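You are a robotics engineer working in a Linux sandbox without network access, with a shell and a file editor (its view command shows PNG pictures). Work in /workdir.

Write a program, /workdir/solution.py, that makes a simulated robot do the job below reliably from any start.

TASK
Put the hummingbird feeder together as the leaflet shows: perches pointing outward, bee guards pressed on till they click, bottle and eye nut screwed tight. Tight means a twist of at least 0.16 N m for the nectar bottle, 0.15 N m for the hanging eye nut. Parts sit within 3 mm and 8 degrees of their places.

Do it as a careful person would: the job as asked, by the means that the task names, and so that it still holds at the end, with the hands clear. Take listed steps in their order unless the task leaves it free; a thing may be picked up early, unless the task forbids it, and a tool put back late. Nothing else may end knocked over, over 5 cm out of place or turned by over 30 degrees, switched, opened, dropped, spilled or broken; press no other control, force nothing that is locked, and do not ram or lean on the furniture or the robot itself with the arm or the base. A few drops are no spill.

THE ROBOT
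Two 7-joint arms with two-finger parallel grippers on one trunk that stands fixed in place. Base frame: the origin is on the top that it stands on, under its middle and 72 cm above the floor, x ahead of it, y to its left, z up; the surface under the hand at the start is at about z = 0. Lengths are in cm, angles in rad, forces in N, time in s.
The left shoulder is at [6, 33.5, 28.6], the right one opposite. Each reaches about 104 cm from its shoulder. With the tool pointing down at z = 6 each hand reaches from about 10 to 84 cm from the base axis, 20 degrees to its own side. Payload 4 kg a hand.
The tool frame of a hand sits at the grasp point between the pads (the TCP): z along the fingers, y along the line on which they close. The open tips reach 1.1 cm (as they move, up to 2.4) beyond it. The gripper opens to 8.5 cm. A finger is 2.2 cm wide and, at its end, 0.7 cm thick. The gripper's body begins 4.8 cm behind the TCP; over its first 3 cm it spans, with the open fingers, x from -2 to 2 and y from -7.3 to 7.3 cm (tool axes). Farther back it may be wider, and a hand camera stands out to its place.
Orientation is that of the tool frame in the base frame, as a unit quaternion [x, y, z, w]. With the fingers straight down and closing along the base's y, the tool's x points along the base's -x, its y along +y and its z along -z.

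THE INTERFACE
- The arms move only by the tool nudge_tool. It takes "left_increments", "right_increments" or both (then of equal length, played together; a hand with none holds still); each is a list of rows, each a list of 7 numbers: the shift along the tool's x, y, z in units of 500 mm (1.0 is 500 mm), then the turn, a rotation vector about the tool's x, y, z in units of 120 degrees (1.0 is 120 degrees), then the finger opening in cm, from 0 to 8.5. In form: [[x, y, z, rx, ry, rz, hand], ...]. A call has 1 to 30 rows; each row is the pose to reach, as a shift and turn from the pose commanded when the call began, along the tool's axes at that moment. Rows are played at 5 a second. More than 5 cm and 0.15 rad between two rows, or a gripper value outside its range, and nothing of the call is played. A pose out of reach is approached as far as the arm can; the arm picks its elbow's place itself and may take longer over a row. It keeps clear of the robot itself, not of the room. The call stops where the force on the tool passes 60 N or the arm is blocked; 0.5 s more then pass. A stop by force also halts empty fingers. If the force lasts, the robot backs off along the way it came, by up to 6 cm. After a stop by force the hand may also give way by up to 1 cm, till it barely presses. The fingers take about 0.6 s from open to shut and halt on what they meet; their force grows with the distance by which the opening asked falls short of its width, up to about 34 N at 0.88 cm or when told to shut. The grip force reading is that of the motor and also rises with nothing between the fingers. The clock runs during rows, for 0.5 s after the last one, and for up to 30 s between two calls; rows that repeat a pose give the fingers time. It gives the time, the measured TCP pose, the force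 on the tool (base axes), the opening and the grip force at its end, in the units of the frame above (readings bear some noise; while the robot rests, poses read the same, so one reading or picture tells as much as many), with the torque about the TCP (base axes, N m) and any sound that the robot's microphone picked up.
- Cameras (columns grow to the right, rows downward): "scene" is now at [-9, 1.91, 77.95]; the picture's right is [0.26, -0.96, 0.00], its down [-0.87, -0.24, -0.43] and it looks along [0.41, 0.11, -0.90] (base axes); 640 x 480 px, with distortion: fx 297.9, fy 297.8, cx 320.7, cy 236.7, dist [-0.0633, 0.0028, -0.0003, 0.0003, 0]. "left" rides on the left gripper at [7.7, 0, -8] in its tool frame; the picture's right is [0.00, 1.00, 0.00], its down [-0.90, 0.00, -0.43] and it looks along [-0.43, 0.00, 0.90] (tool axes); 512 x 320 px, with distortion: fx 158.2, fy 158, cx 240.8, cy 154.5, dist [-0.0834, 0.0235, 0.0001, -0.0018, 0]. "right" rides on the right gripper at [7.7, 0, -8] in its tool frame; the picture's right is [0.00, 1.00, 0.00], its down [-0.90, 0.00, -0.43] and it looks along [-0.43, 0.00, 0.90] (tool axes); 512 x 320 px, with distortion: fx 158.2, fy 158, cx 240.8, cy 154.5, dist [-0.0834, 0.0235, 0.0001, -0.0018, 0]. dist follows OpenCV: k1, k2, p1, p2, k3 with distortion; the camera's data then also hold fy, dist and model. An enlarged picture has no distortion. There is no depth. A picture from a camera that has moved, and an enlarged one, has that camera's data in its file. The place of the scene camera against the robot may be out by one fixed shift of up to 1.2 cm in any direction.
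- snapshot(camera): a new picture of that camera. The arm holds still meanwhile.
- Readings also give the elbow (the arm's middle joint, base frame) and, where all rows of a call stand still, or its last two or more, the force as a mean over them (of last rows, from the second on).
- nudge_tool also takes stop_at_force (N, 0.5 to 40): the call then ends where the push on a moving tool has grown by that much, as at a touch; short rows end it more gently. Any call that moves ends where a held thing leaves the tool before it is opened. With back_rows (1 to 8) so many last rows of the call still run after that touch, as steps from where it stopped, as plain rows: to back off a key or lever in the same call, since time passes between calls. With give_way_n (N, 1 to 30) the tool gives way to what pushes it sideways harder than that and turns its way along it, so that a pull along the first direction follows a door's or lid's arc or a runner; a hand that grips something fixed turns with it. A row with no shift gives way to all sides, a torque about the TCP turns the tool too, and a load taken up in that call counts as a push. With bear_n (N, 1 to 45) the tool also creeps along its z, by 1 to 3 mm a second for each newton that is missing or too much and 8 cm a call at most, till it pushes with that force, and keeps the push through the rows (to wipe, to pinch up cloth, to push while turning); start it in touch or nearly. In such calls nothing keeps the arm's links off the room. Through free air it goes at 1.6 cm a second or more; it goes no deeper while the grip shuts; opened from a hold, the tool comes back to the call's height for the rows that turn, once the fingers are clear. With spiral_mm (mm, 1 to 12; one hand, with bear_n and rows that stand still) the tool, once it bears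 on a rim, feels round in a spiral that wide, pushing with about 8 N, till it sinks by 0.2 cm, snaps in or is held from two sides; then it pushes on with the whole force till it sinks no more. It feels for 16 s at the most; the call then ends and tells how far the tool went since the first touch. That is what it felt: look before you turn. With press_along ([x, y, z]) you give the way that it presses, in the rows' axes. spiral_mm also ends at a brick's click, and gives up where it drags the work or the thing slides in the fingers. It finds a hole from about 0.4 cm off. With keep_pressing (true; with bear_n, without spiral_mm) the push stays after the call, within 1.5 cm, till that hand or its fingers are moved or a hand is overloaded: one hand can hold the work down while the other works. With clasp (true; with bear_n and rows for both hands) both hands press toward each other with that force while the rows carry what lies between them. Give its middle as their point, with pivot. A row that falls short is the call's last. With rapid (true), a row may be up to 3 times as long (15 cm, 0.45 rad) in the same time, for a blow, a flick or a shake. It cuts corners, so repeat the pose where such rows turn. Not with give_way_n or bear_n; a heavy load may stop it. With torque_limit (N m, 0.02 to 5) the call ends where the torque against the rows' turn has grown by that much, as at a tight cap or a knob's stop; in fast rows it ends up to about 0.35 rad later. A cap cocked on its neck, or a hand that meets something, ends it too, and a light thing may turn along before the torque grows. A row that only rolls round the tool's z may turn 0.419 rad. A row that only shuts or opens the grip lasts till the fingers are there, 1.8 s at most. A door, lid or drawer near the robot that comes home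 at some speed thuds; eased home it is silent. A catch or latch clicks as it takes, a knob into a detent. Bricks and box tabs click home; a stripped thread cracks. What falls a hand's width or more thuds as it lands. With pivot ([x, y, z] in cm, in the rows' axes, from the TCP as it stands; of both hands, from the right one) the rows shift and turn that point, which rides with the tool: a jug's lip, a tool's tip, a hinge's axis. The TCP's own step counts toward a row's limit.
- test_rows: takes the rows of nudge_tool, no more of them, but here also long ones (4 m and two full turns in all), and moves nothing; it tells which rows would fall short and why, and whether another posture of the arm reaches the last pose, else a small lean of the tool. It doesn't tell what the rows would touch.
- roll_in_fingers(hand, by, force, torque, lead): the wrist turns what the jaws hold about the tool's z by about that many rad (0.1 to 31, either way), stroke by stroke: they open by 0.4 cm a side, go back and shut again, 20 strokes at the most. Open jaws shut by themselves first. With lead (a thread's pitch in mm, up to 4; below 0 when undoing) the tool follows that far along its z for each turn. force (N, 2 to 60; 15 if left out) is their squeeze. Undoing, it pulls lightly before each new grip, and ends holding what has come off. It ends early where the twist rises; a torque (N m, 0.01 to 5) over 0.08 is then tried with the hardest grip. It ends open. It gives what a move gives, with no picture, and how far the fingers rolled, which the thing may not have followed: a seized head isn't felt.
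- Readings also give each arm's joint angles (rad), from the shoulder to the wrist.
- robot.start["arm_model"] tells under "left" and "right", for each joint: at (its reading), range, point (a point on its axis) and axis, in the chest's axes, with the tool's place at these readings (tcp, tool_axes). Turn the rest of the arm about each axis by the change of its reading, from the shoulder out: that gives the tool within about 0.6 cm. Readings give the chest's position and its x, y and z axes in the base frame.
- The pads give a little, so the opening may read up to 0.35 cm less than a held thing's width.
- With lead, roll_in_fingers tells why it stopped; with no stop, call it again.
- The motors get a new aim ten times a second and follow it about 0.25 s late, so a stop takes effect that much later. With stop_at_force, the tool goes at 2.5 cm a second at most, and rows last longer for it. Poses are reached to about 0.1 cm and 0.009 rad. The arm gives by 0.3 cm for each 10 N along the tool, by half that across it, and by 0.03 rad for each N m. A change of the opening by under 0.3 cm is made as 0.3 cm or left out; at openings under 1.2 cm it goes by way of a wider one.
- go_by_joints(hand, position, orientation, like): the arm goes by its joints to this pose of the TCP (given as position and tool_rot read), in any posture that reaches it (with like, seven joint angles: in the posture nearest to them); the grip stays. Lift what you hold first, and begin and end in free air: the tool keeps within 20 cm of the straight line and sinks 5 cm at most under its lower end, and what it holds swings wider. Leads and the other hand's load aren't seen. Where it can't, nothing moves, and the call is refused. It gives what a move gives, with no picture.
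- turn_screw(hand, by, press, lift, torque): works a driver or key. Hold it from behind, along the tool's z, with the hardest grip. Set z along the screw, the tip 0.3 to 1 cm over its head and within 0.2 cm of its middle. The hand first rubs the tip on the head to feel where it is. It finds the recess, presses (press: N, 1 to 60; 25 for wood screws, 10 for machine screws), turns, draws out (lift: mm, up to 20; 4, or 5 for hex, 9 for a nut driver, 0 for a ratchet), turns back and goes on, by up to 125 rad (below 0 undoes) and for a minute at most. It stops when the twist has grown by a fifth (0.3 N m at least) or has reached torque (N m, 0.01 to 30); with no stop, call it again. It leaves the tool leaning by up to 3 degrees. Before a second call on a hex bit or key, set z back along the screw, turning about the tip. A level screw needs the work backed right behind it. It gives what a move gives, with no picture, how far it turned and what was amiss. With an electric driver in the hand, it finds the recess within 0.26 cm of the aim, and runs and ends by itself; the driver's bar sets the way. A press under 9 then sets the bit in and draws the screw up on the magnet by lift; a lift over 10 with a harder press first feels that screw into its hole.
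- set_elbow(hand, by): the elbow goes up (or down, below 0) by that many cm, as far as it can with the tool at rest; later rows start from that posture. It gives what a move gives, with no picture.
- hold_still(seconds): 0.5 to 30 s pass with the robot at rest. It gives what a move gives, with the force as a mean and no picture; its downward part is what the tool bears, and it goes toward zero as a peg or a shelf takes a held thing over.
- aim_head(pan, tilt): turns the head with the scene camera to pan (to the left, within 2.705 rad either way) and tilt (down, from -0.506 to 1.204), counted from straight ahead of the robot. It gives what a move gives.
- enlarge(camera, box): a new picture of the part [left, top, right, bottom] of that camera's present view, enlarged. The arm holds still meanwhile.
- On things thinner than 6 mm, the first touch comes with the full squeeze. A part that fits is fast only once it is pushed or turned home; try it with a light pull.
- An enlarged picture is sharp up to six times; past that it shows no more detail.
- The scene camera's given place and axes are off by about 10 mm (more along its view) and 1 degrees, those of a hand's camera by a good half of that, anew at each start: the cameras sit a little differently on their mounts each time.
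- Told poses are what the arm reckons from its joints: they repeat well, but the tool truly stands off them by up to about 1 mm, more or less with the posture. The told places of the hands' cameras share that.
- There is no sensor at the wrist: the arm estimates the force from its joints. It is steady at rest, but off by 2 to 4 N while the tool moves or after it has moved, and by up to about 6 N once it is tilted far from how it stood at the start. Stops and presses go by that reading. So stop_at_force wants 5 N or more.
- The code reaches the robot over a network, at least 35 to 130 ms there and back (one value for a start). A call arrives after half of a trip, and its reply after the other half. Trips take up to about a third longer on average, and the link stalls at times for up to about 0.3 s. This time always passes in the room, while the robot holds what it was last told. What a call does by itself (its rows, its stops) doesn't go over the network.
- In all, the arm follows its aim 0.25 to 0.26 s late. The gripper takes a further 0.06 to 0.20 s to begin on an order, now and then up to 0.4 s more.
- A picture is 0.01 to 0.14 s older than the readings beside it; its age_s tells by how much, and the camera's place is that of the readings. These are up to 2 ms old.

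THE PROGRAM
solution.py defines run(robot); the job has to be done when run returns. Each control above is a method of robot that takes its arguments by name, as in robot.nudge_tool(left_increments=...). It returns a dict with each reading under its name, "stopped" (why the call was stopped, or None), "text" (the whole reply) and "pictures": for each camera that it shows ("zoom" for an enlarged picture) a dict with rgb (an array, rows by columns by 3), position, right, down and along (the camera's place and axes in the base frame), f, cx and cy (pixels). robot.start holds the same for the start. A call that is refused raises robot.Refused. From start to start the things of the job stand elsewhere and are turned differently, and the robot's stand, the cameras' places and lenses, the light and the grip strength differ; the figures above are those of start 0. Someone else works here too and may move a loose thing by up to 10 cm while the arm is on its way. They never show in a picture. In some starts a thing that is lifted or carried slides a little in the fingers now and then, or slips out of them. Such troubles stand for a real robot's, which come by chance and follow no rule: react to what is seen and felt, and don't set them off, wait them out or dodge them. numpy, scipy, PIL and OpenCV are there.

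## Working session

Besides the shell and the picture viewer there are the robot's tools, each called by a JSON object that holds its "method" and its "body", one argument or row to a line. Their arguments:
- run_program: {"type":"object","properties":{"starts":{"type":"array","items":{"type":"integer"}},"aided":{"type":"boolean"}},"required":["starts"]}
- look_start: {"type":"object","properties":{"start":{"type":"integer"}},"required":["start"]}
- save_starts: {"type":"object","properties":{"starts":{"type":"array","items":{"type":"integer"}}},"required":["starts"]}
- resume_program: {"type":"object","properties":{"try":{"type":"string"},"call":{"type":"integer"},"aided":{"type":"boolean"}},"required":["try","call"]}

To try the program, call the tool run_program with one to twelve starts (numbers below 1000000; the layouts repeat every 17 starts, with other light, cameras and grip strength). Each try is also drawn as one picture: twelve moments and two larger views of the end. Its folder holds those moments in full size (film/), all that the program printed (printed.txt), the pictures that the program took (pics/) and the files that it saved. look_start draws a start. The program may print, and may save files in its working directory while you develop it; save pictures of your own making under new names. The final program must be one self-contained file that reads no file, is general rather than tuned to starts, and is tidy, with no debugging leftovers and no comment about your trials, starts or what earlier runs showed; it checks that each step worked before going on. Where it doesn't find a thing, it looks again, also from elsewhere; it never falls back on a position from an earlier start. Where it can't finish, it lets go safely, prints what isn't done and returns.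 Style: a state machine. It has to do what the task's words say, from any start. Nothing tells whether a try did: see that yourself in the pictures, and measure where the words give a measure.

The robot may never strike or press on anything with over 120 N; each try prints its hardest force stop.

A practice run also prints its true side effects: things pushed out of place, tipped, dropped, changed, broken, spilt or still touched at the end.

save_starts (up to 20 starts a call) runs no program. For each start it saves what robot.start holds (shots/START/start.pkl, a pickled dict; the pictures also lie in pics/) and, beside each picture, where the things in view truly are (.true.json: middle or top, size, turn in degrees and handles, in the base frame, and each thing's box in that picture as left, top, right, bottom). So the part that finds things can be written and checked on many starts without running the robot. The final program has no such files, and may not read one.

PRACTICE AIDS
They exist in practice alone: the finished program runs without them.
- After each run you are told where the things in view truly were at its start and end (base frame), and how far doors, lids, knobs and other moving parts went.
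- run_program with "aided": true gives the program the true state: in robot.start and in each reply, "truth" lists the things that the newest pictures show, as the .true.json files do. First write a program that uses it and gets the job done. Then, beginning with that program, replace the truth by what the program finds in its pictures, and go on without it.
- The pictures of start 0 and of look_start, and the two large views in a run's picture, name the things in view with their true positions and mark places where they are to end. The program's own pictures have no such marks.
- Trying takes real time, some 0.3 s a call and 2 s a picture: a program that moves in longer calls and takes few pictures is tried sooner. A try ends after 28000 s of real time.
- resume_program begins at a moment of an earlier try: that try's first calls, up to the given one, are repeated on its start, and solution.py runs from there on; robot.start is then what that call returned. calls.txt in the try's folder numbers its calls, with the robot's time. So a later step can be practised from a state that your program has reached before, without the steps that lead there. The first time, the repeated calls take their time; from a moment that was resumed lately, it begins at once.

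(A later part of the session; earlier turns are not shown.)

```bash
cd /workdir && cat src/g_robot.py src/h_world.py
```

```text
# ---------------------------------------------------------------- the robot

BACK = 5.0
GIVE = 0.03
PARK = np.array([0.0, -0.1, 0.0, 1.0, 0.0, 1.5, 0.0])


def parking(q):
    """The posture that has an arm out of the way, with the hand rolled as in another one."""
    return np.r_[PARK[:6], q[6]]


class Arm:
    """One arm, its camera and what it holds."""

    def __init__(self, name, body, start):
        self.name, self.body, self.eye = name, body, Eye()
        self.chain = Chain(start["arm_model"][name], frame(np.transpose(start["chest axes"]), start["chest position"]))
        self.column = column_balls(self.chain)
        picture = start["pictures"][name]
        self.lens = np.array([[picture["f"], 0, picture["cx"]], [0, picture["fy"], picture["cy"]], [0, 0, 1]])
        self.distortion, self.size = np.array(picture["dist"], float), np.array(picture["rgb"].shape[1::-1])
        self.mount = inverse(self.pose) @ told_pose(picture)
        self.opening, self.load, self.hold, self.held_width = OPEN, None, None, 0.0

    def read(self, key):
        return np.array(self.body.reading[f"{self.name}_{key}"], float)

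    @property
    def q(self):
        return self.read("joint angles")

    @property
    def pose(self):
        return frame(Rotation.from_quat(self.read("tool_rot")).as_matrix(), self.read("position"))

    @property
    def width(self):
        return round(float(np.clip(self.read("grip_width"), 0, OPEN)), 1)

    @property
    def other(self):
        return self.body.arms[1 - self.body.arms.index(self)]

    @property
    def twist(self):
        """The torque against a clockwise turn about the upright."""
        return self.read("ft_torque")[2]

    @property
    def parked(self):
        return self.is_at(parking(self.q))

    def is_at(self, q):
        """Whether the arm stands in a posture, but for a little swivel."""
        points = self.chain.forward([self.q, q])[1]
        return norm(points[0] - points[1]).max() < 2.5 and np.abs(self.q - q)[3:].max() < 0.25

    def balls(self, q):
        tool, points, _ = self.chain.forward(q)
        return np.vstack([link_balls(points), moved_balls(tool, hand_balls(self.width))])

    def glide(self, poses, **options):
        """Moves the tool through poses; returns the last reply, which tells if it was stopped."""
        for first in range(0, len(poses), 30):
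            local = inverse(self.pose) @ np.array(poses[first:first + 30])
            rows = np.column_stack([local[:, :3, 3] / 50, rotvec(local[:, :3, :3]) / (2 * PI / 3),
                                    np.full(len(local), self.opening)])
            reply = self.body.call("nudge_tool", **{self.name + "_increments": rows.tolist()}, **options)
            if reply["stopped"]:
                break
        return reply

    def line(self, target, step=1.5, **options):
        return self.glide(between(self.pose, target, step), **options)

    def grip(self, opening):
        self.opening = float(np.clip(opening, 0, OPEN))
        self.glide([self.pose])

    def take(self, part, hold):
        """Notes a part as held, at a pose in the tool frame."""
        self.load, self.hold, self.held_width = part, hold, self.width

    @property
    def cargo(self):
        """The balls that stand for the load in the tool frame, in a list that is empty without a load."""
        return [moved_balls(self.hold, self.load.kind.balls)] if self.load else []

    @property
    def lost_load(self):
        return bool(self.load) and self.width < max(self.held_width - 0.35, 0.15)

    def check_load(self):
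        if self.lost_load:
            raise Trouble(f"the {self.load.kind.name} slipped out of the fingers")

    def measure_load(self, view, others, swivels=(0, 0.3, -0.3, 0.6, -0.6)):
        """Finds out from a view how the load sits in the fingers; tells whether it was seen."""
        load = self.load
        tool, tried = load.pose @ inverse(self.hold), []
        view = view.around(load.middle, load.solid.radius + 1.5, 60 / load.solid.radius + 20)
        for swivel in swivels:
            trial = Thing(load.kind, tool @ turn_about(Y * swivel, Z * (tip_reach(self.width) - 0.4)) @ self.hold)
            trial.expect(HELD, tool[:3, :3])
            slide(view, trial, 0.8, others, level=False)
            if swivel or norm(trial.pose[:3, 3] - load.pose[:3, 3]) > 0.25:
                trial.expect(LOOSE, tool[:3, :3])
            fit([trial], [view], reaches_for(view, trial, 0.15), others)
            tried.append(trial)
            if trial.score > 0.62:
                break
        best = max(tried, key=lambda trial: trial.score)
        if best.score > 0.38:
            load.pose, load.score, self.hold = best.pose, best.score, inverse(tool) @ best.pose
        return best.score > 0.38

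    def bear(self, force, poses=(), **options):
        """Pushes straight down with a force, standing still or moving through poses."""
        return self.glide(poses or [self.pose] * 5, bear_n=force, press_along=(-self.pose[2, :3]).tolist(), **options)

    def ease(self):
        """Takes the push off the tool."""
        self.line(shift(Z * GIVE * max(self.read("contact_force")[2], 0)) @ self.pose)

    def orbit(self, axis, by, step=0.14):
        """Poses that turn the tool clockwise, seen from above, about an upright axis."""
        return [turn_about(-Z * part, axis) @ self.pose for part in np.linspace(0, by, int(abs(by) / step) + 2)[1:]]

    def roll(self, by, step=0.4):
        """Poses that turn the tool about its own axis, clockwise as the hand sees it."""
        return [self.pose @ turn(Z * part) for part in np.linspace(0, by, int(abs(by) / step) + 2)[1:]]

    def rolled_since(self, pose):
        return (heading(inverse(pose) @ self.pose) + 0.5) % (2 * PI) - 0.5

    def release(self, opening):
        """Lets go of the load and backs off."""
        self.load.pose = self.pose @ self.hold
        self.load = None
        self.grip(opening)
        self.line(self.pose @ shift(0, 0, -BACK), 1.0)

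    def swing_to(self, q):
        """Goes to a posture by the joints or, if the robot will not do that, along the same way with the tool."""
        tool = self.chain.forward(q)[0]
        try:
            return self.body.call("go_by_joints", hand=self.name, position=tool[:3, 3].tolist(),
                                  orientation=Rotation.from_matrix(tool[:3, :3]).as_quat().tolist(), like=q.tolist())
        except Trouble:
            return self.glide(self.chain.forward(np.linspace(self.q, q, int(np.abs(q - self.q).max() / 0.03) + 2))[0][1:])

    def photograph(self, point, radius):
        """An enlarged view of the things within a radius of a point."""
        local = carry(inverse(self.pose @ self.mount @ self.eye.fix), point)
        pixel = cv2.projectPoints(local[None], np.zeros(3), np.zeros(3), self.lens, self.distortion)[0].ravel()
        half = np.clip(self.lens[0, 0] * radius / max(local[2], 1) / self.size[1], 1 / 12, 0.5) * self.size
        corner = np.clip(pixel - half, 0, self.size - 2 * half)
        picture = self.body.enlarge(self.name, np.r_[corner, corner + 2 * half])
        tool = told_pose(picture) @ inverse(self.mount)
        if self.load:
            self.load.pose = tool @ self.hold
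        return View(picture, self.eye, [(solid, tool) for solid in hand_screens(self.width)],
                    np.vstack([self.body.trunk, self.other.balls(self.other.q)]))


class Body:
    """The link to the robot, with its latest readings."""

    def __init__(self, robot):
        self.robot, self.reading, self.eye = robot, dict(robot.start), Eye(1.3, 0.017)
        self.pan, self.clicks = robot.start["head pan, tilt"][0], 0
        self.arms = [Arm(name, self, robot.start) for name in HANDS]
        self.trunk = np.vstack([MAST, *(arm.column for arm in self.arms)])

    def call(self, control, **arguments):
        try:
            reply = getattr(self.robot, control)(**arguments)
        except self.robot.Refused as refusal:
            raise Trouble(f"{control} was refused: {refusal}") from None
        self.reading.update(reply)
        self.clicks += any(sound in str(reply.get("heard")) for sound in ("snap", "click"))
        return reply

    def rest(self):
        self.call("hold_still", seconds=0.5)

    def enlarge(self, camera, box):
        return self.call("enlarge", camera=camera, box=[int(round(edge)) for edge in box])["pictures"]["zoom"]

    def overview(self, aside=0.0):
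        """The scene camera's whole view, put together from enlarged parts."""
        self.call("aim_head", pan=float(self.pan + aside), tilt=1.15)
        tiles = [self.enlarge("scene", (left, top, left + 224, top + 168)) for top in (0, 156, 312) for left in (0, 208, 416)]
        return View(stitch(tiles), self.eye, balls=np.vstack([self.trunk, *(arm.balls(arm.q) for arm in self.arms)]))


# ---------------------------------------------------------------- what is known about the table

CEILING = 105.0
FURNITURE = (LEAFLET, RACK, STAND)


def ball_room(balls, obstacles, limit):
    """For each ball its clearance from a set of balls, up to a limit."""
    centres, radii = balls[:, :3], balls[:, 3]
    outside = norm(np.clip(obstacles[:, :3], centres.min(axis=0), centres.max(axis=0)) - obstacles[:, :3])
    near = obstacles[outside < obstacles[:, 3] + radii.max() + limit]
    return (cdist(centres, near[:, :3]) - near[:, 3]).min(axis=1, initial=np.inf) - radii


def lies_over(upper, lower):
    """How many points of one thing lie straight above points of another."""
    above, below = upper.cloud, lower.cloud
    distance, nearest = cKDTree(below[:, :2]).query(above[:, :2], distance_upper_bound=0.6 * lower.kind.spacing)
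    hit = np.isfinite(distance)
    return np.sum(above[hit, 2] > below[nearest[hit], 2] + 0.1) * upper.kind.spacing ** 2


class World:
    """The table, the feeder as far as it is built, and the other things."""

    def __init__(self):
        self.table, self.wall, self.feeder, self.things = None, np.inf, [], []
        self.hints, self.cells, self.visits = [], np.zeros((0, 3)), np.zeros(0)

    @property
    def basin(self):
        return self.feeder[0]

    @property
    def loose(self):
        return [thing for thing in self.things if thing.kind in PARTS]

    def all_but(self, *things):
        return [thing for thing in (*self.feeder, *self.things) if thing not in things]

    def of(self, kind):
        return [thing for thing in self.things if thing.kind is kind]

    def set_table(self, table, leaflet, shoulders):
        """Takes the table with its y axis toward the wall, which is behind the leaflet."""
        if table.pose[:3, 1] @ leaflet.pose[:3, 0] < 0:
            table.pose = table.pose @ turn(Z * PI)
        self.table = table
        self.wall = max(TABLE_SIZE[1] / 2 - 1.5, carry(inverse(table.pose), shoulders)[:, 1].max() + 8.5)
        self.things = [leaflet] + [thing for thing in self.things if thing.kind is not LEAFLET]

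    def clearance(self, balls, obstacles, skip=(), limit=0.5, floor=1.0):
        """The least clearance of each set of balls from the room, the things and some other balls.

        Height above the table counts with the weight `floor`.
        """
        flat = balls.reshape(-1, 4)
        centres, radii = flat[:, :3], flat[:, 3]
        room = np.minimum(floor * (centres[:, 2] - radii - 0.1) + radii, CEILING - centres[:, 2])
        if self.table:
            local = carry(inverse(self.table.pose), centres)
            beyond = (np.abs(local[:, :2]) - TABLE_SIZE / 2).max(axis=1)
            room = np.minimum(room, np.maximum(20 - beyond, centres[:, 2] - 33))
            room = np.minimum(room, 6 * (self.wall - local[:, 1] - radii) + radii)
        room = np.minimum(room - radii, ball_room(flat, obstacles, limit))
        low, high = centres.min(axis=0), centres.max(axis=0)
        for thing in self.all_but(*skip):
            reach = radii + thing.doubt + limit
            if norm(np.clip(thing.middle, low, high) - thing.middle) < thing.solid.radius + reach.max():
                room = np.minimum(room, thing.distance(centres, reach) - radii - thing.doubt)
        return np.minimum(room.reshape(balls.shape[:-1]).min(axis=-1), limit)

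    def riders(self, part):
        """The loose things that would be lifted with a part."""
        return [thing for thing in neighbours(self.loose, part.middle, part.solid.radius)
                if thing is not part and lies_over(thing, part) > max(0.4, lies_over(part, thing))]

    def in_sight(self, view, points, besides=None):
        """Which points a view shows."""
        points = np.atleast_2d(points)
        solids = [*shapes(self.all_but(besides)), *view.screens]
        return view.open_to(points) & ~hidden(view, view.local(points), solids)

    def track(self, view, thing, reach=0.5):
        """Refits a thing close to its known pose; tells whether it is still there."""
        others = neighbours(self.all_but(thing), thing.middle, thing.solid.radius + 8)
        near = view.around(thing.middle, thing.solid.radius + reach + 1, 60 / thing.solid.radius + 10)
        trial = Thing(thing.kind, thing.pose)
        slide(near, trial, reach, others)
        fit([trial.expect(SNUG)], [near], reaches_for(near, trial, 0.12), others)
        trial.score = rate(near, trial, others)
        if trial.score > 0.8 * GOOD:
            thing.pose, thing.score, thing.doubt = trial.pose, trial.score, doubt_in(view, thing)
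        return trial.score > 0.8 * GOOD

    def observe(self, view, kinds=BY_SIZE):
        """Brings what is known about the things up to date with a view."""
        if len(self.cells) and view.screens:
            self.visits += 0.5 * self.in_sight(view, self.cells) * (norm(self.cells - view.pose[:3, 3]) < 45)
        stale = []
        for thing in list(self.things):
            if thing.kind in kinds and self.in_sight(view, thing.cloud[::len(thing.solid.cloud) // 30], thing).mean() > 0.6:
                if thing.doubt > 0.3 or filled(view, thing, self.all_but(thing)) < 0.5:
                    stale.append(thing)
        self.things = [thing for thing in self.things if thing not in stale]
        self.hints = [(kind, spot) for kind, spot in self.hints if kind not in kinds or not self.in_sight(view, spot)[0]]
        for kind in kinds:
            for old in [thing for thing in stale if thing.kind is kind]:
                guesses = [old.pose] if kind in FURNITURE or old.doubt < 0.5 else []
                new = recognise(view, kind, old.middle, old.doubt + 0.4, self.all_but(), guesses, 3)
                if new and new.score > GOOD and not clashes(new, self.all_but()):
                    old.pose, old.score, old.doubt = new.pose, new.score, doubt_in(view, new)
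                    self.things.append(old)
                elif kind in FURNITURE:
                    self.things.append(old)
            if sum(thing.kind is kind for thing in self.feeder) < kind.count:
                found, odd = discover(view, kind, self.all_but(), self.table)
                self.hints += [(kind, spot) for spot in odd]
                self.admit(view, kind, found)

    def admit(self, view, kind, found):
        """Adds new things of a kind, and forgets the least certain ones if there are too many."""
        for thing in found:
            thing.doubt = doubt_in(view, thing)
        known = sorted(found + self.of(kind), key=lambda thing: (thing.doubt, -thing.score))
        room = kind.count - sum(thing.kind is kind for thing in self.feeder)
        self.things = [thing for thing in self.things if thing.kind is not kind] + known[:room]
        self.hints += [(kind, thing.middle) for thing in known[room:]]

    def refit_feeder(self, view, others, reach, spread):
        """The motion that takes the feeder to where a view shows it, and how well it fits there."""
        others = [*neighbours(self.things, self.basin.middle, 20), *others]
        trial = [Thing(thing.kind, thing.pose) for thing in self.feeder]
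        outlines = [Outline(view, thing, [other for other in (*others, *trial) if other is not thing]) for thing in trial]
        guide = max(outlines, key=lambda outline: outline.weight.sum() * outline.thing.solid.radius ** 0.5)
        middle = carry(guide.thing.pose, guide.points).mean(axis=0) if len(guide.points) else guide.thing.middle
        moved = view.on_level(view.project(middle) + guide.best_shift(reach * view.scale(middle))[1], middle[2])
        displace(trial, shift(moved - middle))
        trial[0].expect(spread).belief = shift(*trial[0].pose[:2, 3], 0) @ turn(Z * heading(trial[0].pose))
        fit(trial[:1], [view], reaches_for(view, guide.thing, 0.15), others, riders=trial[1:])
        return trial[0].pose @ inverse(self.basin.pose), guide.thing.score, trial[0].score

    def track_feeder(self, view, others=()):
        """Refits the feeder as a whole, close to its known pose; tells whether it is still there."""
        motion, score, basin_score = self.refit_feeder(view, others, 0.6, FLAT)
        found = score > 0.4 and basin_score > 0.36
        if found:
            displace(self.feeder, motion)
        return found

    def find_feeder(self, view, others=()):
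        """Looks for the feeder farther afield, should it have been moved; tells whether it is found."""
        if self.track_feeder(view, others):
            return True
        before, spots = self.basin.pose, grid(self.basin.middle, 14, 0.5)
        riders = [(thing.kind, (inverse(before) @ thing.pose).round(6)) for thing in self.feeder[1:]]
        basin = find_basin(view, spots[on_table(self.table, spots, 5)], [*self.things, *others], riders)
        if not basin or basin.score < 0.33:
            return False

        def merit(pose):
            tops = [Thing(kind, pose @ seat) for kind, seat in riders if seat[:2, 3].any()]
            return sum(filled(view, top, self.things) for top in tops) - 0.1 * gap(pose, before)[1]

        motion = max((basin.pose @ twin for twin in BASIN.twins), key=merit) @ inverse(before)
        displace(self.feeder, motion)
        if self.track_feeder(view, others) or not view.screens:
            return True
        displace(self.feeder, inverse(motion))
        return False


def doubt_in(view, thing):
    """How far off a pose may be that was found in a view."""
    return 0.9 if not view.screens else 0.5 if view.scale(thing.middle) < 14 else 0.15
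```

```bash
cd /workdir && cat src/i_plan.py
```

```text
# ---------------------------------------------------------------- planning

LIFT, MARGIN = 6.0, 2.0
GAPS = (0.3, 0.55, 0.9)


class Grasps:
    """All the ways to hold a part of some kind, as tool poses in the part's frame."""

    def __init__(self, kind):
        sides, depths = (values.ravel() for values in np.meshgrid(
            np.arange(-0.9, 1.0, 0.3), (-0.1, 0.15, 0.3, 0.45, 0.6, 0.8, 1.1, 1.5, 2.0)))
        part, records = Thing(kind, np.eye(4)), []
        for grip, roll in itertools.product(kind.grips, np.arange(36) * 10 * DEG):
            across = unit(cross(grip.axis, Z if abs(grip.axis[2]) < 0.99 else X))
            centre = frame(np.column_stack([across, grip.axis, cross(across, grip.axis)]), grip.places.mean(axis=0))
            centre, tip = centre @ turn(Y * roll), tip_reach(grip.width)
            tools = centre @ np.array([shift(side, 0, depth - tip) for side, depth in zip(sides, depths)])
            places = carry(inverse(centre), grip.places)
            inside = np.minimum(1.1 - np.abs(places[:, 0] - sides[:, None]), depths[:, None] - places[:, 2])
            quality = (0.8 * ramp(inside, -0.1, 0.25) + 0.2 * ramp(inside, 0.25, 0.9)).mean(axis=1)
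            balls = moved_balls(tools, hand_balls(round(grip.width + 2 * GAPS[0], 1))).reshape(-1, 4)
            room = (part.distance(balls[:, :3], balls[:, 3] + 0.2) - balls[:, 3]).reshape(len(tools), -1).min(axis=1)
            wider = carry(inverse(centre), kind.solid.cloud)
            wider = wider[np.abs(wider[:, 1]) > grip.width / 2 + 0.12]
            room[((np.abs(wider[:, 0] - sides[:, None]) < 1.2) & (np.abs(wider[:, 2] - depths[:, None] + 1.9) < 2)).any(axis=1)] = 0
            family = len(records)
            records += [(tools[k], quality[k], grip.width, grip.exact, family)
                        for k in np.flatnonzero((room > 0.1) & (quality > 0.3))]
        self.tools, self.quality, self.widths, self.exact, self.families = map(np.array, zip(*records))
        slant = angle(carry(self.tools, [(7.7, 0, -8)])[:, 0], Z)
        self.blindness = np.maximum(np.abs(slant - 32 * DEG) - 15 * DEG, 0)
        marks = np.array([[(x, y * (width / 2 + 1.05), tip_reach(width)) for x in (-1.1, 1.1) for y in (-1, 1)]
                          + [(0, 0, -11.6), (-4, 0, -10.8), (8.4, 0, -9.6)] for width in self.widths])
        self.marks = np.float32(marks @ np.swapaxes(self.tools[:, :3, :3], 1, 2) + self.tools[:, None, :3, 3])

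    def screen(self, chain, poses, floor, index):
        """For part poses and grasps: whether the arm may reach with the hand above a floor, and the tool's lean."""
        tools = self.tools[index]
        heights = np.float32(poses[:, 2, :3]) @ self.marks[index].reshape(-1, 3).T
        heights = (heights.reshape(len(poses), len(index), 7) - np.float32([0, 0, 0, 0, 4.6, 2.2, 2.5])).min(axis=2)
        reached = chain.within_reach(carry(poses, tools[:, :3, 3] - chain.hand * tools[:, :3, 2]))
        lean = np.arccos(np.clip(-poses[:, 2, :3] @ tools[:, :3, 2].T, -1, 1))
        return reached & (heights + poses[:, 2, 3:] > floor + 0.16), lean


grasps_of = functools.lru_cache(None)(Grasps)


class Goal:
    """Poses, any of which would do for a part; with `step`, they are seats on the feeder."""

    def __init__(self, poses, step=None, costs=0.0):
        self.poses, self.step, self.costs = np.array(poses), step, costs + np.zeros(len(poses))
        self.floor = self.poses[0, 2, 3] if step else 0.0
        self.lean = step.lean if step else PI / 2

    def way_up(self, tool, kind):
        """The corners of the way from the tool's pose at the goal to where it hovers before."""
        if not self.step:
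            return [shift(Z * LIFT) @ tool]
        above = shift(Z * (self.step.entry + 3)) @ tool
        return [above, shift(-unit(tool[:3, 0] * (1, 1, 0)) * min(kind.girth + 1, 8)) @ above]


class Visit:
    """A call of the hand at a tool pose, with its postures backed off empty and raised with the part."""

    def __init__(self, tool, opening, backed, raised):
        self.tool, self.opening, self.backed, self.raised = tool, opening, backed, raised


class Plan:
    """How an arm takes a part to a goal. The part is expected to turn by `twist` as the fingers shut."""

    def __init__(self, arm, grasp, width, twist, goal, pick, place):
        self.arm, self.grasp, self.width, self.twist = arm, grasp, width, twist
        self.goal, self.pick, self.place = goal, pick, place
        self.end = place.tool @ inverse(grasp)


def twisted(part, twist):
    return turn_about(Z * twist, part.middle) @ part.pose


def effort(chain, q, reference):
    """The cost of postures: the way there, and how awkward they are."""
    way = np.abs(q - reference)
    return (way.max(axis=-1) + way.mean(axis=-1) + np.abs(q[..., 2]) + 0.3 * np.abs(q[..., 4])
            + 0.8 * (q[..., 5] * reference[5] < 0) + 2 * np.maximum(0.3 - np.abs(q[..., 5]), 0)
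            + 4 * np.maximum(0.3 - chain.slack(q), 0))


class Pilot:
    """Plans the arms' motions among the things, and moves them through free air."""

    def __init__(self, body, world):
        self.body, self.world, self.random = body, world, np.random.default_rng(0)
        self.misses = 0

    def room(self, arm, q, opening, load=(), skip=(), limit=0.5, other=PARK, floor=1.0):
        """The clearance of an arm's postures; `load` holds balls in the tool frame."""
        tools, points, _ = arm.chain.forward(q)
        hand = moved_balls(tools, np.vstack([hand_balls(round(opening, 1)), *load]))
        links, mate = link_balls(points), arm.other.balls(other)
        upper = links[:, :7]
        folded = norm(hand[:, :, None, :3] - upper[:, None, :, :3]) - hand[:, :, None, 3] - upper[:, None, :, 3]
        lower = np.hstack([hand, links[:, 7:]])
        sheets = [(sheet.distance(links[..., :3], 10 + limit) - links[..., 3]).min(axis=1) - 2.5
                  for sheet in self.world.of(LEAFLET)]
        return np.min([self.world.clearance(lower, np.vstack([self.body.trunk, mate]), skip, limit, floor),
                       self.world.clearance(upper, np.vstack([MAST, arm.other.column, mate]), skip, limit),
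                       folded.min(axis=(1, 2)), *sheets], axis=0)

    def escapes(self, arm, q):
        """A posture, and some others above and behind it."""
        tool, result = arm.chain.forward(q)[0], [q]
        for height, back in ((7, 0), (0, 12), (14, 5), (30, 0)):
            path, able = arm.chain.follow(q, between(tool, shift(Z * height) @ tool @ shift(0, 0, -back), 3.5))
            result.append(path[-1] if able else q - np.eye(7)[1] * (height + back / 3) / 70)
        return result

    def route(self, arm, start, goal, opening, load=(), skip=(), other=PARK):
        """A short list of postures that leads to a goal by straight and free joint moves, if there is any."""
        ends = np.array([start, goal])

        def room(q):
            return self.room(arm, q, opening, load, skip, MARGIN + 0.1, other, floor=0.28)

        tight, tips = room(ends), arm.chain.forward(ends)[0][:, :3, 3]
        nodes = [*self.escapes(arm, ends[0]), *self.escapes(arm, ends[1])]
        middle = (nodes[4] + nodes[9]) / 2
        scatter = np.random.default_rng(self.misses).normal(0, 0.35, (14, 7))
        detours = [np.r_[middle[0], PARK[1:6], middle[6]], *(middle + scatter)]
        nodes += [q for q in detours if arm.chain.slack(q) > 0.1]

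        @functools.lru_cache(None)
        def free(a, b):
            q = np.linspace(nodes[a], nodes[b], int(np.abs(nodes[b] - nodes[a]).max() / 0.025) + 2)
            away = cdist(arm.chain.forward(q)[0][:, :3, 3], tips)
            need = np.minimum((tight - 0.25 + 0.13 * np.maximum(away - 4, 0)).min(axis=1), MARGIN)
            return all((room(q[part]) >= need[part]).all() for part in (np.s_[::6], np.s_[:]))

        chains = [list(dict.fromkeys([0, a, *via, b, 5])) for a in range(5) for b in range(5, 10)
                  for via in [[], *([k] for k in range(10, len(nodes)))]]
        heights = arm.chain.forward(nodes)[0][:, 2, 3] * bool(load)
        chains.sort(key=lambda chain: heights[chain].max() / 25
                    + sum(0.3 + np.abs(nodes[b] - nodes[a]).max() for a, b in zip(chain, chain[1:])))
        return next(([nodes[k] for k in chain] for chain in chains
                     if free(chain[-2], 5) and all(map(free, chain, chain[1:]))), None)

    def pieces(self, arm, a, b):
        """Splits a joint move until the tool keeps near the straight line of each piece."""
        tips = arm.chain.forward(np.linspace(a, b, 9))[0][:, :3, 3]
        if norm(tips - np.linspace(tips[0], tips[-1], 9)).max() < 13 and tips[:, 2].min() > tips[[0, -1], 2].min() - 3:
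            return [b]
        return self.pieces(arm, a, (a + b) / 2) + self.pieces(arm, (a + b) / 2, b)

    def travel(self, arm, goal):
        """Takes an arm to a posture; tells whether there was a way."""
        for _ in range(3):
            route = self.route(arm, arm.q, goal, arm.width, arm.cargo, other=arm.other.q)
            if route is None:
                break
            for q in [q for a, b in zip(route, route[1:]) for q in self.pieces(arm, a, b)]:
                stopped = np.abs(arm.q - q).max() > 0.005 and arm.swing_to(q)["stopped"]
                if stopped or arm.lost_load:
                    raise Trouble(f"the {arm.name} arm was stopped on its way: {stopped}")
                if not arm.is_at(q):
                    break
            else:
                return True
        return np.less(gap(arm.pose, arm.chain.forward(goal)[0]), (0.6, 0.05)).all()

    def reach(self, arm, goal):
        """Takes an arm to a posture, by way of its parking place if need be."""
        if not (self.travel(arm, goal) or self.travel(arm, parking(goal)) and self.travel(arm, goal)):
            self.misses += 1
            raise Trouble(f"the {arm.name} arm finds no way to its goal")

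    def park(self, arm):
        if not arm.parked:
            self.reach(arm, parking(arm.q))

    def go(self, arm, goal):
        self.park(arm.other)
        self.reach(arm, goal)

    def face(self, arm, point, earlier=(), besides=()):
        """Takes a hand's camera to a good view of a point, unlike the earlier camera poses; tells if it did."""
        self.park(arm.other)
        sight = np.array([-np.sin(12 * DEG), 0, np.cos(12 * DEG)])
        choices = list(itertools.product((24, 31, 40, 52), np.arange(12) * PI / 6, np.array([-62, -48, -35, -12, 10, 30]) * DEG))
        tools = np.array([shift(point) @ pointing(azimuth, lean) @ shift(-distance * sight - arm.mount[:3, 3])
                          for distance, azimuth, lean in choices])
        distance, _, lean = np.transpose(choices)
        cameras = tools @ arm.mount
        cost = (distance - 24) / 8 + np.abs(np.abs(lean + 12 * DEG) - 23 * DEG) * 2
        for camera in earlier:
            cost += 2 * np.exp(-(angle(cameras[:, :3, 0], camera[:3, 0]) / 1.2) ** 2)
            cost += 2 * np.exp(-(angle(cameras[:, :3, 3] - point, camera[:3, 3] - point) / 0.4) ** 2)
        line = point + unit(cameras[:, None, :3, 3] - point) * np.r_[2.5:10:1.0, 10:24:2.0][:, None]
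        blocked = self.world.clearance(np.pad(line, ((0, 0), (0, 0), (0, 1)), constant_values=0.5), self.body.trunk, besides) < 0
        index, q = arm.chain.postures(tools, (0.0, 0.6, -0.6))
        order = np.argsort((cost + 5 * blocked)[index] + 0.6 * effort(arm.chain, q, arm.q))
        free = (k for batch in np.array_split(order, len(order) // 20 + 1) if len(batch)
                for k in batch[self.room(arm, q[batch], arm.width, arm.cargo, limit=3) > 2.5])
        return any(self.travel(arm, q[k]) for k in itertools.islice(free, 6))

    def leeway(self, arm, q, axis, opening, skip):
        """How far the tool can turn from a posture about an upright axis: counter-clockwise and clockwise."""
        tool, spans = arm.chain.forward(q)[0], []
        for way in (Z, -Z):
            path = arm.chain.follow(q, [turn_about(way * a, axis) @ tool for a in np.arange(1, 36) * 0.15])[0]
            free = (self.room(arm, path, opening, skip=skip) > -0.05) & (arm.chain.slack(path) > 0.03) & (np.abs(path[:, 6]) < 2.75)
            spans.append(0.15 * np.cumprod(free).sum())
        return spans

    def stand_over(self, arms, tools, opening, skip, rise, turning=0.0):
        """Takes a hand to a height over one of the tool poses, with room for turning; returns the arm and that pose."""
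        for arm in arms:
            index, q = arm.chain.postures(tools, (0.0, 0.45, -0.45))
            raised, able = arm.chain.follow(q, [shift(Z * rise * share) @ np.array(tools)[index] for share in (0.3, 0.6, 1)])
            for k in np.argsort(effort(arm.chain, q, arm.q) + 0.5 * bool(turning) * arm.chain.sense[6] * q[:, 6])[:12]:
                if (able[k] and self.room(arm, np.vstack([q[k], raised[:, k]]), opening, skip=skip).min() > -0.05
                        and (not turning or sum(self.leeway(arm, q[k], tools[0][:3, 3], opening, skip)) > turning)):
                    arm.grip(opening)
                    self.go(arm, raised[-1, k])
                    return arm, tools[index[k]]
        raise Trouble("no hand can stand over the feeder")

    def widest_gaps(self, tools, widths, skip):
        """For each tool pose the widest free gap between pad and part, or 0 if there is none."""
        gaps, index = np.zeros(len(tools)), np.arange(len(tools))
        for gap in GAPS:
            if len(index):
                balls = np.array([moved_balls(tools[k], hand_balls(round(widths[k] + 2 * gap, 1))) for k in index])
                index = index[self.world.clearance(balls, self.body.trunk, skip, 0.1) > 0]
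                gaps[index] = gap
        return gaps

    def visit(self, arm, tool, width, gap, load, way_up, skip, reference):
        """The best visit to a tool pose, if there is any."""
        chain, opening = arm.chain, max(width + 2 * gap, 1.3)
        q = chain.postures([tool])[1]
        if not len(q):
            return None
        backed, able = chain.follow(q, between(tool, tool @ shift(0, 0, -BACK), 1.25))
        raised, fit_to = chain.follow(q, [pose for a, b in zip([tool, *way_up], way_up) for pose in between(a, b, 1.25)])
        for k in np.argsort(effort(chain, q, reference)):
            if (able[k] and fit_to[k] and self.room(arm, np.vstack([q[k], backed[:, k]]), opening, skip=skip).min() > -0.05
                    and self.room(arm, raised[:, k], width, skip=skip).min() > -0.05
                    and self.room(arm, raised[-3:, k], width, [load], skip).min() > 0):
                return Visit(tool, opening, backed[-1, k], raised[-1, k])
        return None

    def placing(self, arm, kind, grasp, width, goal, skip, reference):
        """The best visit that takes a part in a given grasp to a goal, if there is any."""
        tools = goal.poses @ grasp
        lean = angle(tools[:, :3, 2], -Z)
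        able = (lean < goal.lean) & arm.chain.within_reach(tools[:, :3, 3] - arm.chain.hand * tools[:, :3, 2])
        able &= moved_balls(tools, finger_balls(width))[..., 2].min(axis=1) > goal.floor + 0.45
        cost = 0.6 * lean ** 3 + goal.costs + 0.03 * angle(tools[:, :3, 0], arm.chain.forward(reference)[0][:3, 0])
        tools = tools[able][np.argsort(cost[able])[:32]]
        gaps, load = self.widest_gaps(tools, np.full(len(tools), width), skip), moved_balls(inverse(grasp), kind.balls)
        visits = (self.visit(arm, tools[k], width, gaps[k], load, goal.way_up(tools[k], kind), skip, reference)
                  for k in np.flatnonzero(gaps)[:5])
        return next(filter(None, visits), None)

    def transfer(self, arm, part, goal, skip=(), twist=0.0):
        """A plan for an arm to take a part to a goal with one grasp, if there is any."""
        kind, start, skip = part.kind, twisted(part, twist), (part, *skip)
        spin = turn(Z * np.arctan2(start[2, 1], start[2, 0]) * (kind.period < FIFTH and abs(start[2, 2]) < 0.95))
        grasps = grasps_of(kind)
        index = np.flatnonzero(grasps.exact | (goal.step is None))
        able, lean = grasps.screen(arm.chain, (start @ spin)[None], max(part.cloud[:, 2].min(), -0.05), index)
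        index = index[able[0]]
        score = grasps.quality[index] + 0.1 * grasps.exact[index] - 0.1 * lean[able] - 0.4 * lean[able] ** 3
        score -= grasps.blindness[index] * bool(goal.step)
        able, lean = grasps.screen(arm.chain, goal.poses @ spin, goal.floor, index)
        picks = start @ spin @ grasps.tools[index]
        score += np.where(able & (lean < goal.lean), -0.1 * lean - 0.6 * lean ** 3 - goal.costs[:, None], -np.inf).max(axis=0)
        score += self.random.uniform(0, 0.02, len(index)) - 0.02 * angle(picks[:, :3, 0], arm.pose[:3, 0])
        order = np.argsort(-score)[:min(np.isfinite(score).sum(), 3000)]
        widths, families, failures = grasps.widths[index], grasps.families[index], collections.Counter()
        for batch in np.array_split(order, len(order) // 150 + 1):
            gaps = self.widest_gaps(picks[batch], widths[batch], skip)
            for k, gap in sorted(zip(batch, gaps), key=lambda pair: -score[pair[0]] - 0.3 * pair[1]):
                if gap < GAPS[-1 if twist else 0] or failures[families[k]] >= 10 or len(failures) > 40:
                    continue
                grasp = spin @ grasps.tools[index[k]]
                load = moved_balls(inverse(grasp), kind.balls)
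                pick = self.visit(arm, picks[k], widths[k], gap, load, [shift(Z * LIFT) @ picks[k]], skip, arm.q)
                place = pick and self.placing(arm, kind, grasp, widths[k], goal, skip, pick.raised)
                if (place and self.route(arm, parking(pick.backed), pick.backed, pick.opening, skip=skip[1:])
                        and self.route(arm, pick.raised, place.raised, widths[k], [load], skip)):
                    return Plan(arm, grasp, widths[k], twist, goal, pick, place)
                failures[families[k]] += 2 if pick and not place else 5
        return None

    def in_the_way(self, plan, part):
        """The loose things that a plan would touch."""
        balls = np.vstack([moved_balls(visit.tool @ shift(0, 0, -back), hand_balls(round(visit.opening, 1)))
                           for visit in (plan.pick, plan.place) for back in (0, BACK)]
                          + [moved_balls(plan.end, part.kind.balls)])
        return [thing for thing in self.world.loose if thing is not part
                and (thing.distance(balls[:, :3], balls[:, 3] + 1) - balls[:, 3]).min() < thing.doubt]

    def clear_spots(self, arm, part, count=2):
        """Places on the table with room all round, where this arm and, if possible, the other one can work."""
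        spots = grid((35, 0), 66, 3)
        spots = spots[on_table(self.world.table, spots, 10) & (norm(spots - self.world.basin.middle) > 19 + part.solid.radius)]
        balls = np.column_stack([spots[:, :2], np.full(len(spots), 13.0), np.zeros(len(spots))])
        room = np.min([ball_room(balls, self.body.trunk, 20) - 5]
                      + [thing.distance(spots, 20.0) - 6 * (thing.kind is LEAFLET) for thing in self.world.all_but(part)]
                      + [norm(spots - spot) + 1 for _, spot in self.world.hints], axis=0) - part.solid.radius
        strain = [np.maximum(np.abs(norm(spots[:, :2] - one.chain.shoulder[:2]) - 50) - 10, 0) for one in (arm, arm.other)]
        cost = (0.3 * strain[0] + 0.1 * strain[1] + 0.03 * norm(spots - self.world.basin.middle)
                + 0.5 * np.maximum(10 - room, 0) + 50 * (room < 2.5) + self.random.uniform(0, 0.5, len(spots)))
        chosen = []
        for _ in range(count):
            chosen.append(spots[cost.argmin()])
            cost[norm(spots - chosen[-1]) < 9] = np.inf
        return chosen

    def resting_places(self, arm, part):
        """Goals that lay a part in a clear spot: in its handiest rest, tipped from that more and more, or as it is."""
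        kind, spots = part.kind, self.clear_spots(arm, part)
        for lies in (*kind.drops, [kind.at_rest(part.pose)[0]]):
            lies = [kind.lowered(shift(-carry(lie, kind.solid.middle)) @ lie) for lie in lies]
            poses = np.array([shift(spot) @ turn(Z * yaw) @ lie for spot in spots for yaw in np.arange(8) * PI / 4 for lie in lies])
            yield Goal([*poses, *shift(Z * 0.7) @ poses], costs=np.repeat([0, 0.35], len(poses)))

    def set_aside(self, arms, part, skip=()):
        """A plan that lays a part in a clear spot, the handiest way up that can be had."""
        goals = [list(self.resting_places(arm, part)) for arm in arms]
        tries = [(arm, goal, 0) for rank in zip(*goals) for arm, goal in zip(arms, rank)]
        tries += [(arm, own[-1], twist) for twist in (0.25, -0.25, 0.5, -0.5) for arm, own in zip(arms, goals) if part.kind is PERCH]
        return next(filter(None, (self.transfer(arm, part, goal, skip, twist) for arm, goal, twist in tries)), None)
```

```bash
cd /workdir && sed -n 1,330p src/j_job.py
```

```text
# ---------------------------------------------------------------- the job

BEARING, TIGHT = 22.0, 0.25


class Thread:
    """How a part is screwed on: its thread's pitch and length, and where and how wide the fingers take it."""

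    def __init__(self, pitch, length, tips, width, opening):
        self.lead, self.travel = pitch / (2 * PI), 2 * PI * length / pitch
        self.width, self.opening = width, opening
        self.grasp = shift(0, 0, tips + tip_reach(width)) @ pointing(PI / 2)


class Step:
    """A step of the leaflet: the parts' seats in the basin's frame, and how the parts go in.

    entry: how far above its seat a part meets the feeder.
    lean: how far the tool may lean there, in degrees.
    rest: how far above its seat it stands before it is pressed or screwed home.
    """

    def __init__(self, kind, circle, height, entry, lean, rest=0.0, thread=None):
        self.kind, self.entry, self.lean, self.rest, self.thread = kind, entry, lean * DEG, rest, thread
        self.seats = [turn(Z * k * FIFTH) @ shift(circle, 0, height) for k in range(kind.count)]


STEPS = (Step(COVER, 0, 2.0, 2.1, 52),
         Step(FLOWER, TUBE_CIRCLE, 2.4, 1.7, 42),
         Step(GUARD, TUBE_CIRCLE, 3.35, 0.85, 52, 0.2),
         Step(PERCH, SOCKET_CIRCLE, 1.8, 1.2, 40),
         Step(BOTTLE, 0, 2.0, 1.39, 62, 0.9, Thread(0.3, 0.9, 10.9, 5.55, 7.6)),
         Step(MOAT, 0, 15.2, 3.15, 45),
         Step(NUT, 0, 17.3, 1.15, 12, 0.92, Thread(0.15, 0.92, 1.7, 0.47, 3.8)))


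class Job:
    """The state machine. Each state is a method that returns the next one, or None at the end."""

    def __init__(self, robot):
        self.body, self.world = Body(robot), World()
        self.pilot = Pilot(self.body, self.world)
        self.todo = [(step, seat) for step in STEPS for seat in step.seats]
        self.part = self.plan = self.overview = self.doubted = None
        self.errand = self.fast = self.ready = self.inspected = False
        self.count, self.troubles = collections.Counter(), 0
        self.looks = collections.defaultdict(list)
        self.turned, self.idle = 0.0, []

    def run(self, state):
        while state:
            try:
                state = state()
            except (Trouble, ValueError, IndexError, cv2.error) as trouble:
                print("Trouble:", trouble)
                self.troubles += 1
                state = self.recover if self.troubles < 30 else self.give_up if self.troubles < 33 else None

    def tried(self, what):
        """Counts a try, and tells how many there were since the last part went home."""
        self.count[what] += 1
        return self.count[what]

    @property
    def step(self):
        return self.todo[0][0]

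    def seats(self):
        """The empty seats of the present step, in the base frame."""
        return [self.world.basin.pose @ seat for step, seat in self.todo if step is self.step]

    def seat_goal(self):
        return Goal([seat @ twin for seat in self.seats() for twin in self.step.kind.twins], self.step)

    def seat_near(self, pose):
        return self.step.kind.twin_near(min(self.seats(), key=lambda seat: gap(seat, pose)[0]), pose)

    def arms_for(self, *points):
        """The arms, the one that works more easily at the points first."""
        def strain(arm):
            distances = np.array([norm((point - arm.chain.shoulder)[:2]) for point in points])
            return np.sum(np.maximum(np.abs(distances - 49) - 19, 0)) + 0.05 * distances.sum() + 3 * arm.parked

        return sorted(self.body.arms, key=strain)

    def face(self, point, arms, earlier=(), besides=()):
        """Takes the first of the arms that can do so to a view of a point, and returns it."""
        for arm in arms:
            if self.pilot.face(arm, point, earlier, besides):
                return arm
        raise Trouble(f"no camera gets a view of {point.round()}")

    def looks_at(self, point):
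        """The camera poses from which a place was looked at before."""
        return self.looks[tuple(np.rint(point[:2] / 8))]

    def sight_feeder(self, arm):
        """Makes sure of the feeder's pose, looking from elsewhere if need be; tells whether the arm stayed put."""
        basin, others, earlier = self.world.basin, [arm.load] if arm.load else [], []
        if self.world.track_feeder(arm.photograph(basin.middle, 11), others):
            return True
        while not self.world.find_feeder(arm.photograph(basin.middle, 30), others):
            earlier.append(arm.pose @ arm.mount)
            if len(earlier) > 4:
                raise Trouble("the feeder is not to be found")
            self.face(basin.middle + 12 * Z, [arm], earlier, self.world.feeder)
        return not earlier

    # ------------------------------------------------------------ getting to know the table

    def survey(self):
        """Finds the table, the leaflet, the basin and other large things with the scene camera."""
        for arm in self.body.arms:
            self.pilot.park(arm)
        view = self.overview = self.body.overview(0.3 * np.sin(2 * self.troubles))
        table = find_table(view)
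        leaflet = table and find_leaflet(view, table)
        if not leaflet:
            raise Trouble("the table or the leaflet is not in view")
        spots = grid(table.middle, 76, 0.7)
        basin = find_basin(view, spots[on_table(table, spots, 6)], [leaflet])
        if not basin or basin.score < 0.3:
            raise Trouble("the basin is not in view")
        self.world.feeder, self.world.things = [basin], []
        self.world.set_table(table, leaflet, [arm.chain.shoulder for arm in self.body.arms])
        self.world.observe(view, (COVER, BOTTLE, RACK, STAND, MOAT))
        for thing in self.world.all_but():
            thing.doubt = 3.0
        return self.calibrate

    def calibrate(self):
        """Learns how each hand's camera truly sits, from views of the basin."""
        basin, marks = self.world.basin, {thing: thing.middle for thing in self.world.all_but()}
        for arm in self.arms_for(basin.middle)[::-1]:
            views, poses, arm.eye = [], [], Eye()
            for _ in range(4):
                self.face(basin.middle, [arm], [view.pose for view in views], [basin])
                self.body.rest()
                views.append(arm.photograph(basin.middle, 12.5))
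                poses.append(sight_basin(views[-1], basin))
                basin.pose = shift(*poses[-1][:2, 3], 0) @ turn(Z * heading(poses[-1]))
            if not calibrate_eye(arm.eye, views, poses, basin):
                raise Trouble("the views of the basin do not agree")
        basin.doubt = 0.1
        for thing in [thing for thing in self.world.things if thing.kind in (COVER, RACK, STAND, MOAT)]:
            if thing.doubt > 1:
                arm = self.face(thing.middle, self.arms_for(thing.middle), besides=[thing])
                self.world.observe(arm.photograph(thing.middle, max(thing.solid.radius + 3, 11)), (COVER, BOTTLE, RACK, STAND, MOAT))
        pairs = [(self.overview.project(mark), thing.middle) for thing, mark in marks.items()
                 if thing.doubt < 1 and thing in self.world.all_but()]
        aim_eye(self.overview, *map(np.array, zip(*pairs)))
        return self.take_stock

    def take_stock(self):
        """Finds the loose parts in the scene camera's view, now that the hands have shown how it sits."""
        view, self.overview = self.overview, None
        table = find_table(view)
        leaflet = find_leaflet(view, table) or self.world.of(LEAFLET)[0]
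        self.world.set_table(table, leaflet, [arm.chain.shoulder for arm in self.body.arms])
        leaflet.doubt, self.ready = 1.0, True
        self.world.things = [thing for thing in self.world.things if thing.doubt < 2 or thing.kind in FURNITURE]
        self.world.observe(view)
        cells = grid(table.middle, 76, 4)
        self.world.cells = cells[on_table(table, cells, 2)] + 0.5 * Z
        self.world.visits = 0.5 * self.world.in_sight(view, self.world.cells)
        return self.choose

    # ------------------------------------------------------------ one part after the other

    def choose(self):
        """Picks the next part to work on."""
        if not self.todo:
            return self.finish if self.inspected else self.inspect
        if self.tried("choice") > 80 or self.body.reading["time"] > 6000:
            return self.give_up
        if self.doubted is self.step and self.count["choice"] % 5 == 3:
            return self.recheck
        known = self.world.of(self.step.kind)
        if not known:
            return self.resurvey if self.tried("search") % 12 == 4 else self.search
        self.part = min(known, key=lambda part: 15 * part.failures + 0.2 * norm(part.middle - self.world.basin.middle)
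                        + 4 * self.arms_for(part.middle, self.world.basin.middle)[0].parked - 10 * (part is self.part))
        self.errand = False
        return self.look

    def resurvey(self):
        """Has another look over the whole table."""
        for arm in self.body.arms:
            self.pilot.park(arm)
        self.world.observe(self.body.overview(0.4 * np.sin(2 * self.tried("survey") - 2)))
        return self.choose

    def search(self):
        """Looks for a missing part: at patches of its colour first, then wherever the hands have looked least."""
        world, kind = self.world, self.step.kind
        hints = [(len(self.looks_at(spot)), -k) for k, (hinted, spot) in enumerate(world.hints) if hinted.colour == kind.colour]
        if hints and (min(hints)[0] < 2 or self.count["search"] % 2):
            spot, radius = world.hints.pop(-min(hints)[1])[1], 9
        else:
            closeness = np.exp(-(cdist(world.cells, world.cells) / 9) ** 2)
            spot, radius = world.cells[np.argmax(closeness @ 0.1 ** world.visits)], 13
            world.visits[norm(world.cells - spot) < 7] += 0.3
        self.look_about(spot, radius, self.arms_for(spot), self.looks_at(spot))
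        return self.choose

    def look_about(self, point, radius, arms, earlier, besides=()):
        """Brings what is known about a place up to date; returns the arm that looked."""
        arm = self.face(point, arms, earlier, besides)
        self.body.rest()
        view = arm.photograph(point, radius)
        self.looks_at(point).append(view.pose)
        self.world.observe(view)
        return arm

    def look(self):
        """Has a close look at the part and its neighbours, from two sides if its pose is in doubt."""
        part, world, size = self.part, self.world, self.part.solid.radius
        part.doubt = max(part.doubt, 0.4)
        arm = self.look_about(part.middle, max(10, size + 4), self.arms_for(part.middle, world.basin.middle),
                              self.looks_at(part.middle) * bool(part.failures), [part])
        if part not in world.things:
            return self.choose
        if size < 4:
            first, others = arm.photograph(part.middle, size + 2), neighbours(world.all_but(part), part.middle, 12)
            found = recognise(first, part.kind, part.middle, 0.5, others, [part.pose], 5)
            if found.score > 0.8 * GOOD and (part.kind is PERCH or found.score < 0.65 or not lies_flat(found)):
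                self.face(found.middle, [arm], [first.pose], [part])
                self.body.rest()
                second = arm.photograph(found.middle, size + 3)
                found = best_of_both(first, second, found, others)
            if found.score < GOOD:
                world.things.remove(part)
                world.hints.append((part.kind, part.middle))
                return self.choose
            part.pose, part.score, part.doubt = found.pose, found.score, 0.15
        return self.make_plan

    def make_plan(self):
        """Plans to take the part to its seat; failing that, to clear the way or to lay it down more handily."""
        part, pilot, goal = self.part, self.pilot, self.seat_goal()
        arms = self.arms_for(part.middle, self.world.basin.middle)

        def seat(skip=()):
            return None if self.errand else next(filter(None, (pilot.transfer(arm, part, goal, skip) for arm in arms)), None)

        blockers = self.world.riders(part)
        for attempt in (seat, functools.partial(pilot.set_aside, arms, part)):
            if not blockers:
                self.plan = attempt()
                if self.plan:
                    return self.pick
                bold = attempt(self.world.loose)
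                blockers = pilot.in_the_way(bold, part) if bold else []
        part.failures += 1
        if not blockers or self.tried("errand") > 15:
            return self.choose
        self.part = min(blockers, key=lambda thing: thing.failures)
        self.errand = self.part.kind is not self.step.kind
        return self.look

    def pick(self):
        """Goes to the part, makes sure that it is still there, grips it and lifts it."""
        part, plan, arm = self.part, self.plan, self.plan.arm
        arm.grip(plan.pick.opening)
        self.pilot.go(arm, plan.pick.backed)
        self.body.rest()
        planned = part.pose
        there = self.world.track(arm.photograph(part.middle, part.solid.radius + 1), part)
        if not there or np.greater(gap(planned, part.kind.twin_near(part.pose, planned)), (0.45, 0.2)).any():
            part.failures += 1
            return self.choose if self.tried("pick") > 20 else self.make_plan if there else self.look
        part.pose = part.kind.twin_near(part.pose, planned)
        tool = twisted(part, plan.twist) @ plan.grasp
        tips = moved_balls(tool, finger_balls(plan.width))
        tool = shift(Z * max(0.0, part.cloud[:, 2].min() + 0.1 - (tips[:, 2] - tips[:, 3]).min())) @ tool
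        arm.line(tool @ shift(0, 0, -2.5))
        if arm.line(tool, 0.3, stop_at_force=9)["stopped"]:
            arm.line(tool @ shift(0, 0, -BACK))
            raise Trouble(f"the fingers met something on the way to the {part.kind.name}")
        arm.grip(0)
        if not max(plan.width - 0.55, 0.15) < arm.width < plan.width + 0.4:
            arm.grip(plan.pick.opening)
            arm.line(tool @ shift(0, 0, -BACK))
            raise Trouble(f"the grip on the {part.kind.name} is not as planned")
        self.world.things.remove(part)
        arm.take(part, inverse(arm.pose) @ twisted(part, plan.twist))
        self.count["replan"] = 0
        arm.line(shift(Z * LIFT) @ arm.pose)
        return self.carry

    def carry(self):
        """Takes the part to where it hovers near its goal, and checks the grip on it and the goal."""
        part, plan, arm = self.part, self.plan, self.plan.arm
        arm.check_load()
        self.pilot.go(arm, plan.place.raised)
        self.body.rest()
        arm.check_load()
        view = arm.photograph(carry(arm.pose @ arm.hold, part.solid.middle), part.solid.radius + 1)
        seen = arm.measure_load(view, self.world.all_but())
        if not plan.goal.step:
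            return self.set_down
        if not seen:
            self.count["replan"] += 3
            return self.replan
        stayed = self.sight_feeder(arm)
        change = gap(self.seat_near(plan.end) @ inverse(arm.hold), plan.place.tool)
        return self.insert if stayed and np.less(change, (0.7, 0.17)).all() else self.replan

    def replan(self):
        """Plans anew where to take the held part: to a seat if that is still the aim, else to a clear spot."""
        part, plan, arm = self.part, self.plan, self.plan.arm
        part.pose, grasp = plan.pick.tool @ arm.hold, inverse(arm.hold)
        seats = [self.seat_goal()] if self.tried("replan") < 4 and plan.goal.step else []
        for goal in itertools.chain(seats, self.pilot.resting_places(arm, part)):
            place = self.pilot.placing(arm, part.kind, grasp, plan.width, goal, (), arm.q)
            if place and self.pilot.route(arm, arm.q, place.raised, arm.width, arm.cargo):
                self.plan = Plan(arm, grasp, plan.width, 0.0, goal, plan.pick, place)
                return self.carry
        raise Trouble(f"there is no place for the {part.kind.name}")

    def set_down(self):
        """Lowers the part onto the table and lets go."""
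        part, plan, arm = self.part, self.plan, self.plan.arm
        tool = part.kind.lowered(plan.end) @ inverse(arm.hold)
        if (gap(tool, plan.place.tool)[1] > 0.2
                or self.world.clearance(moved_balls(tool, hand_balls(arm.width)), self.body.trunk) < -0.05):
            tool = plan.place.tool
        tips = moved_balls(tool, finger_balls(arm.width))
```

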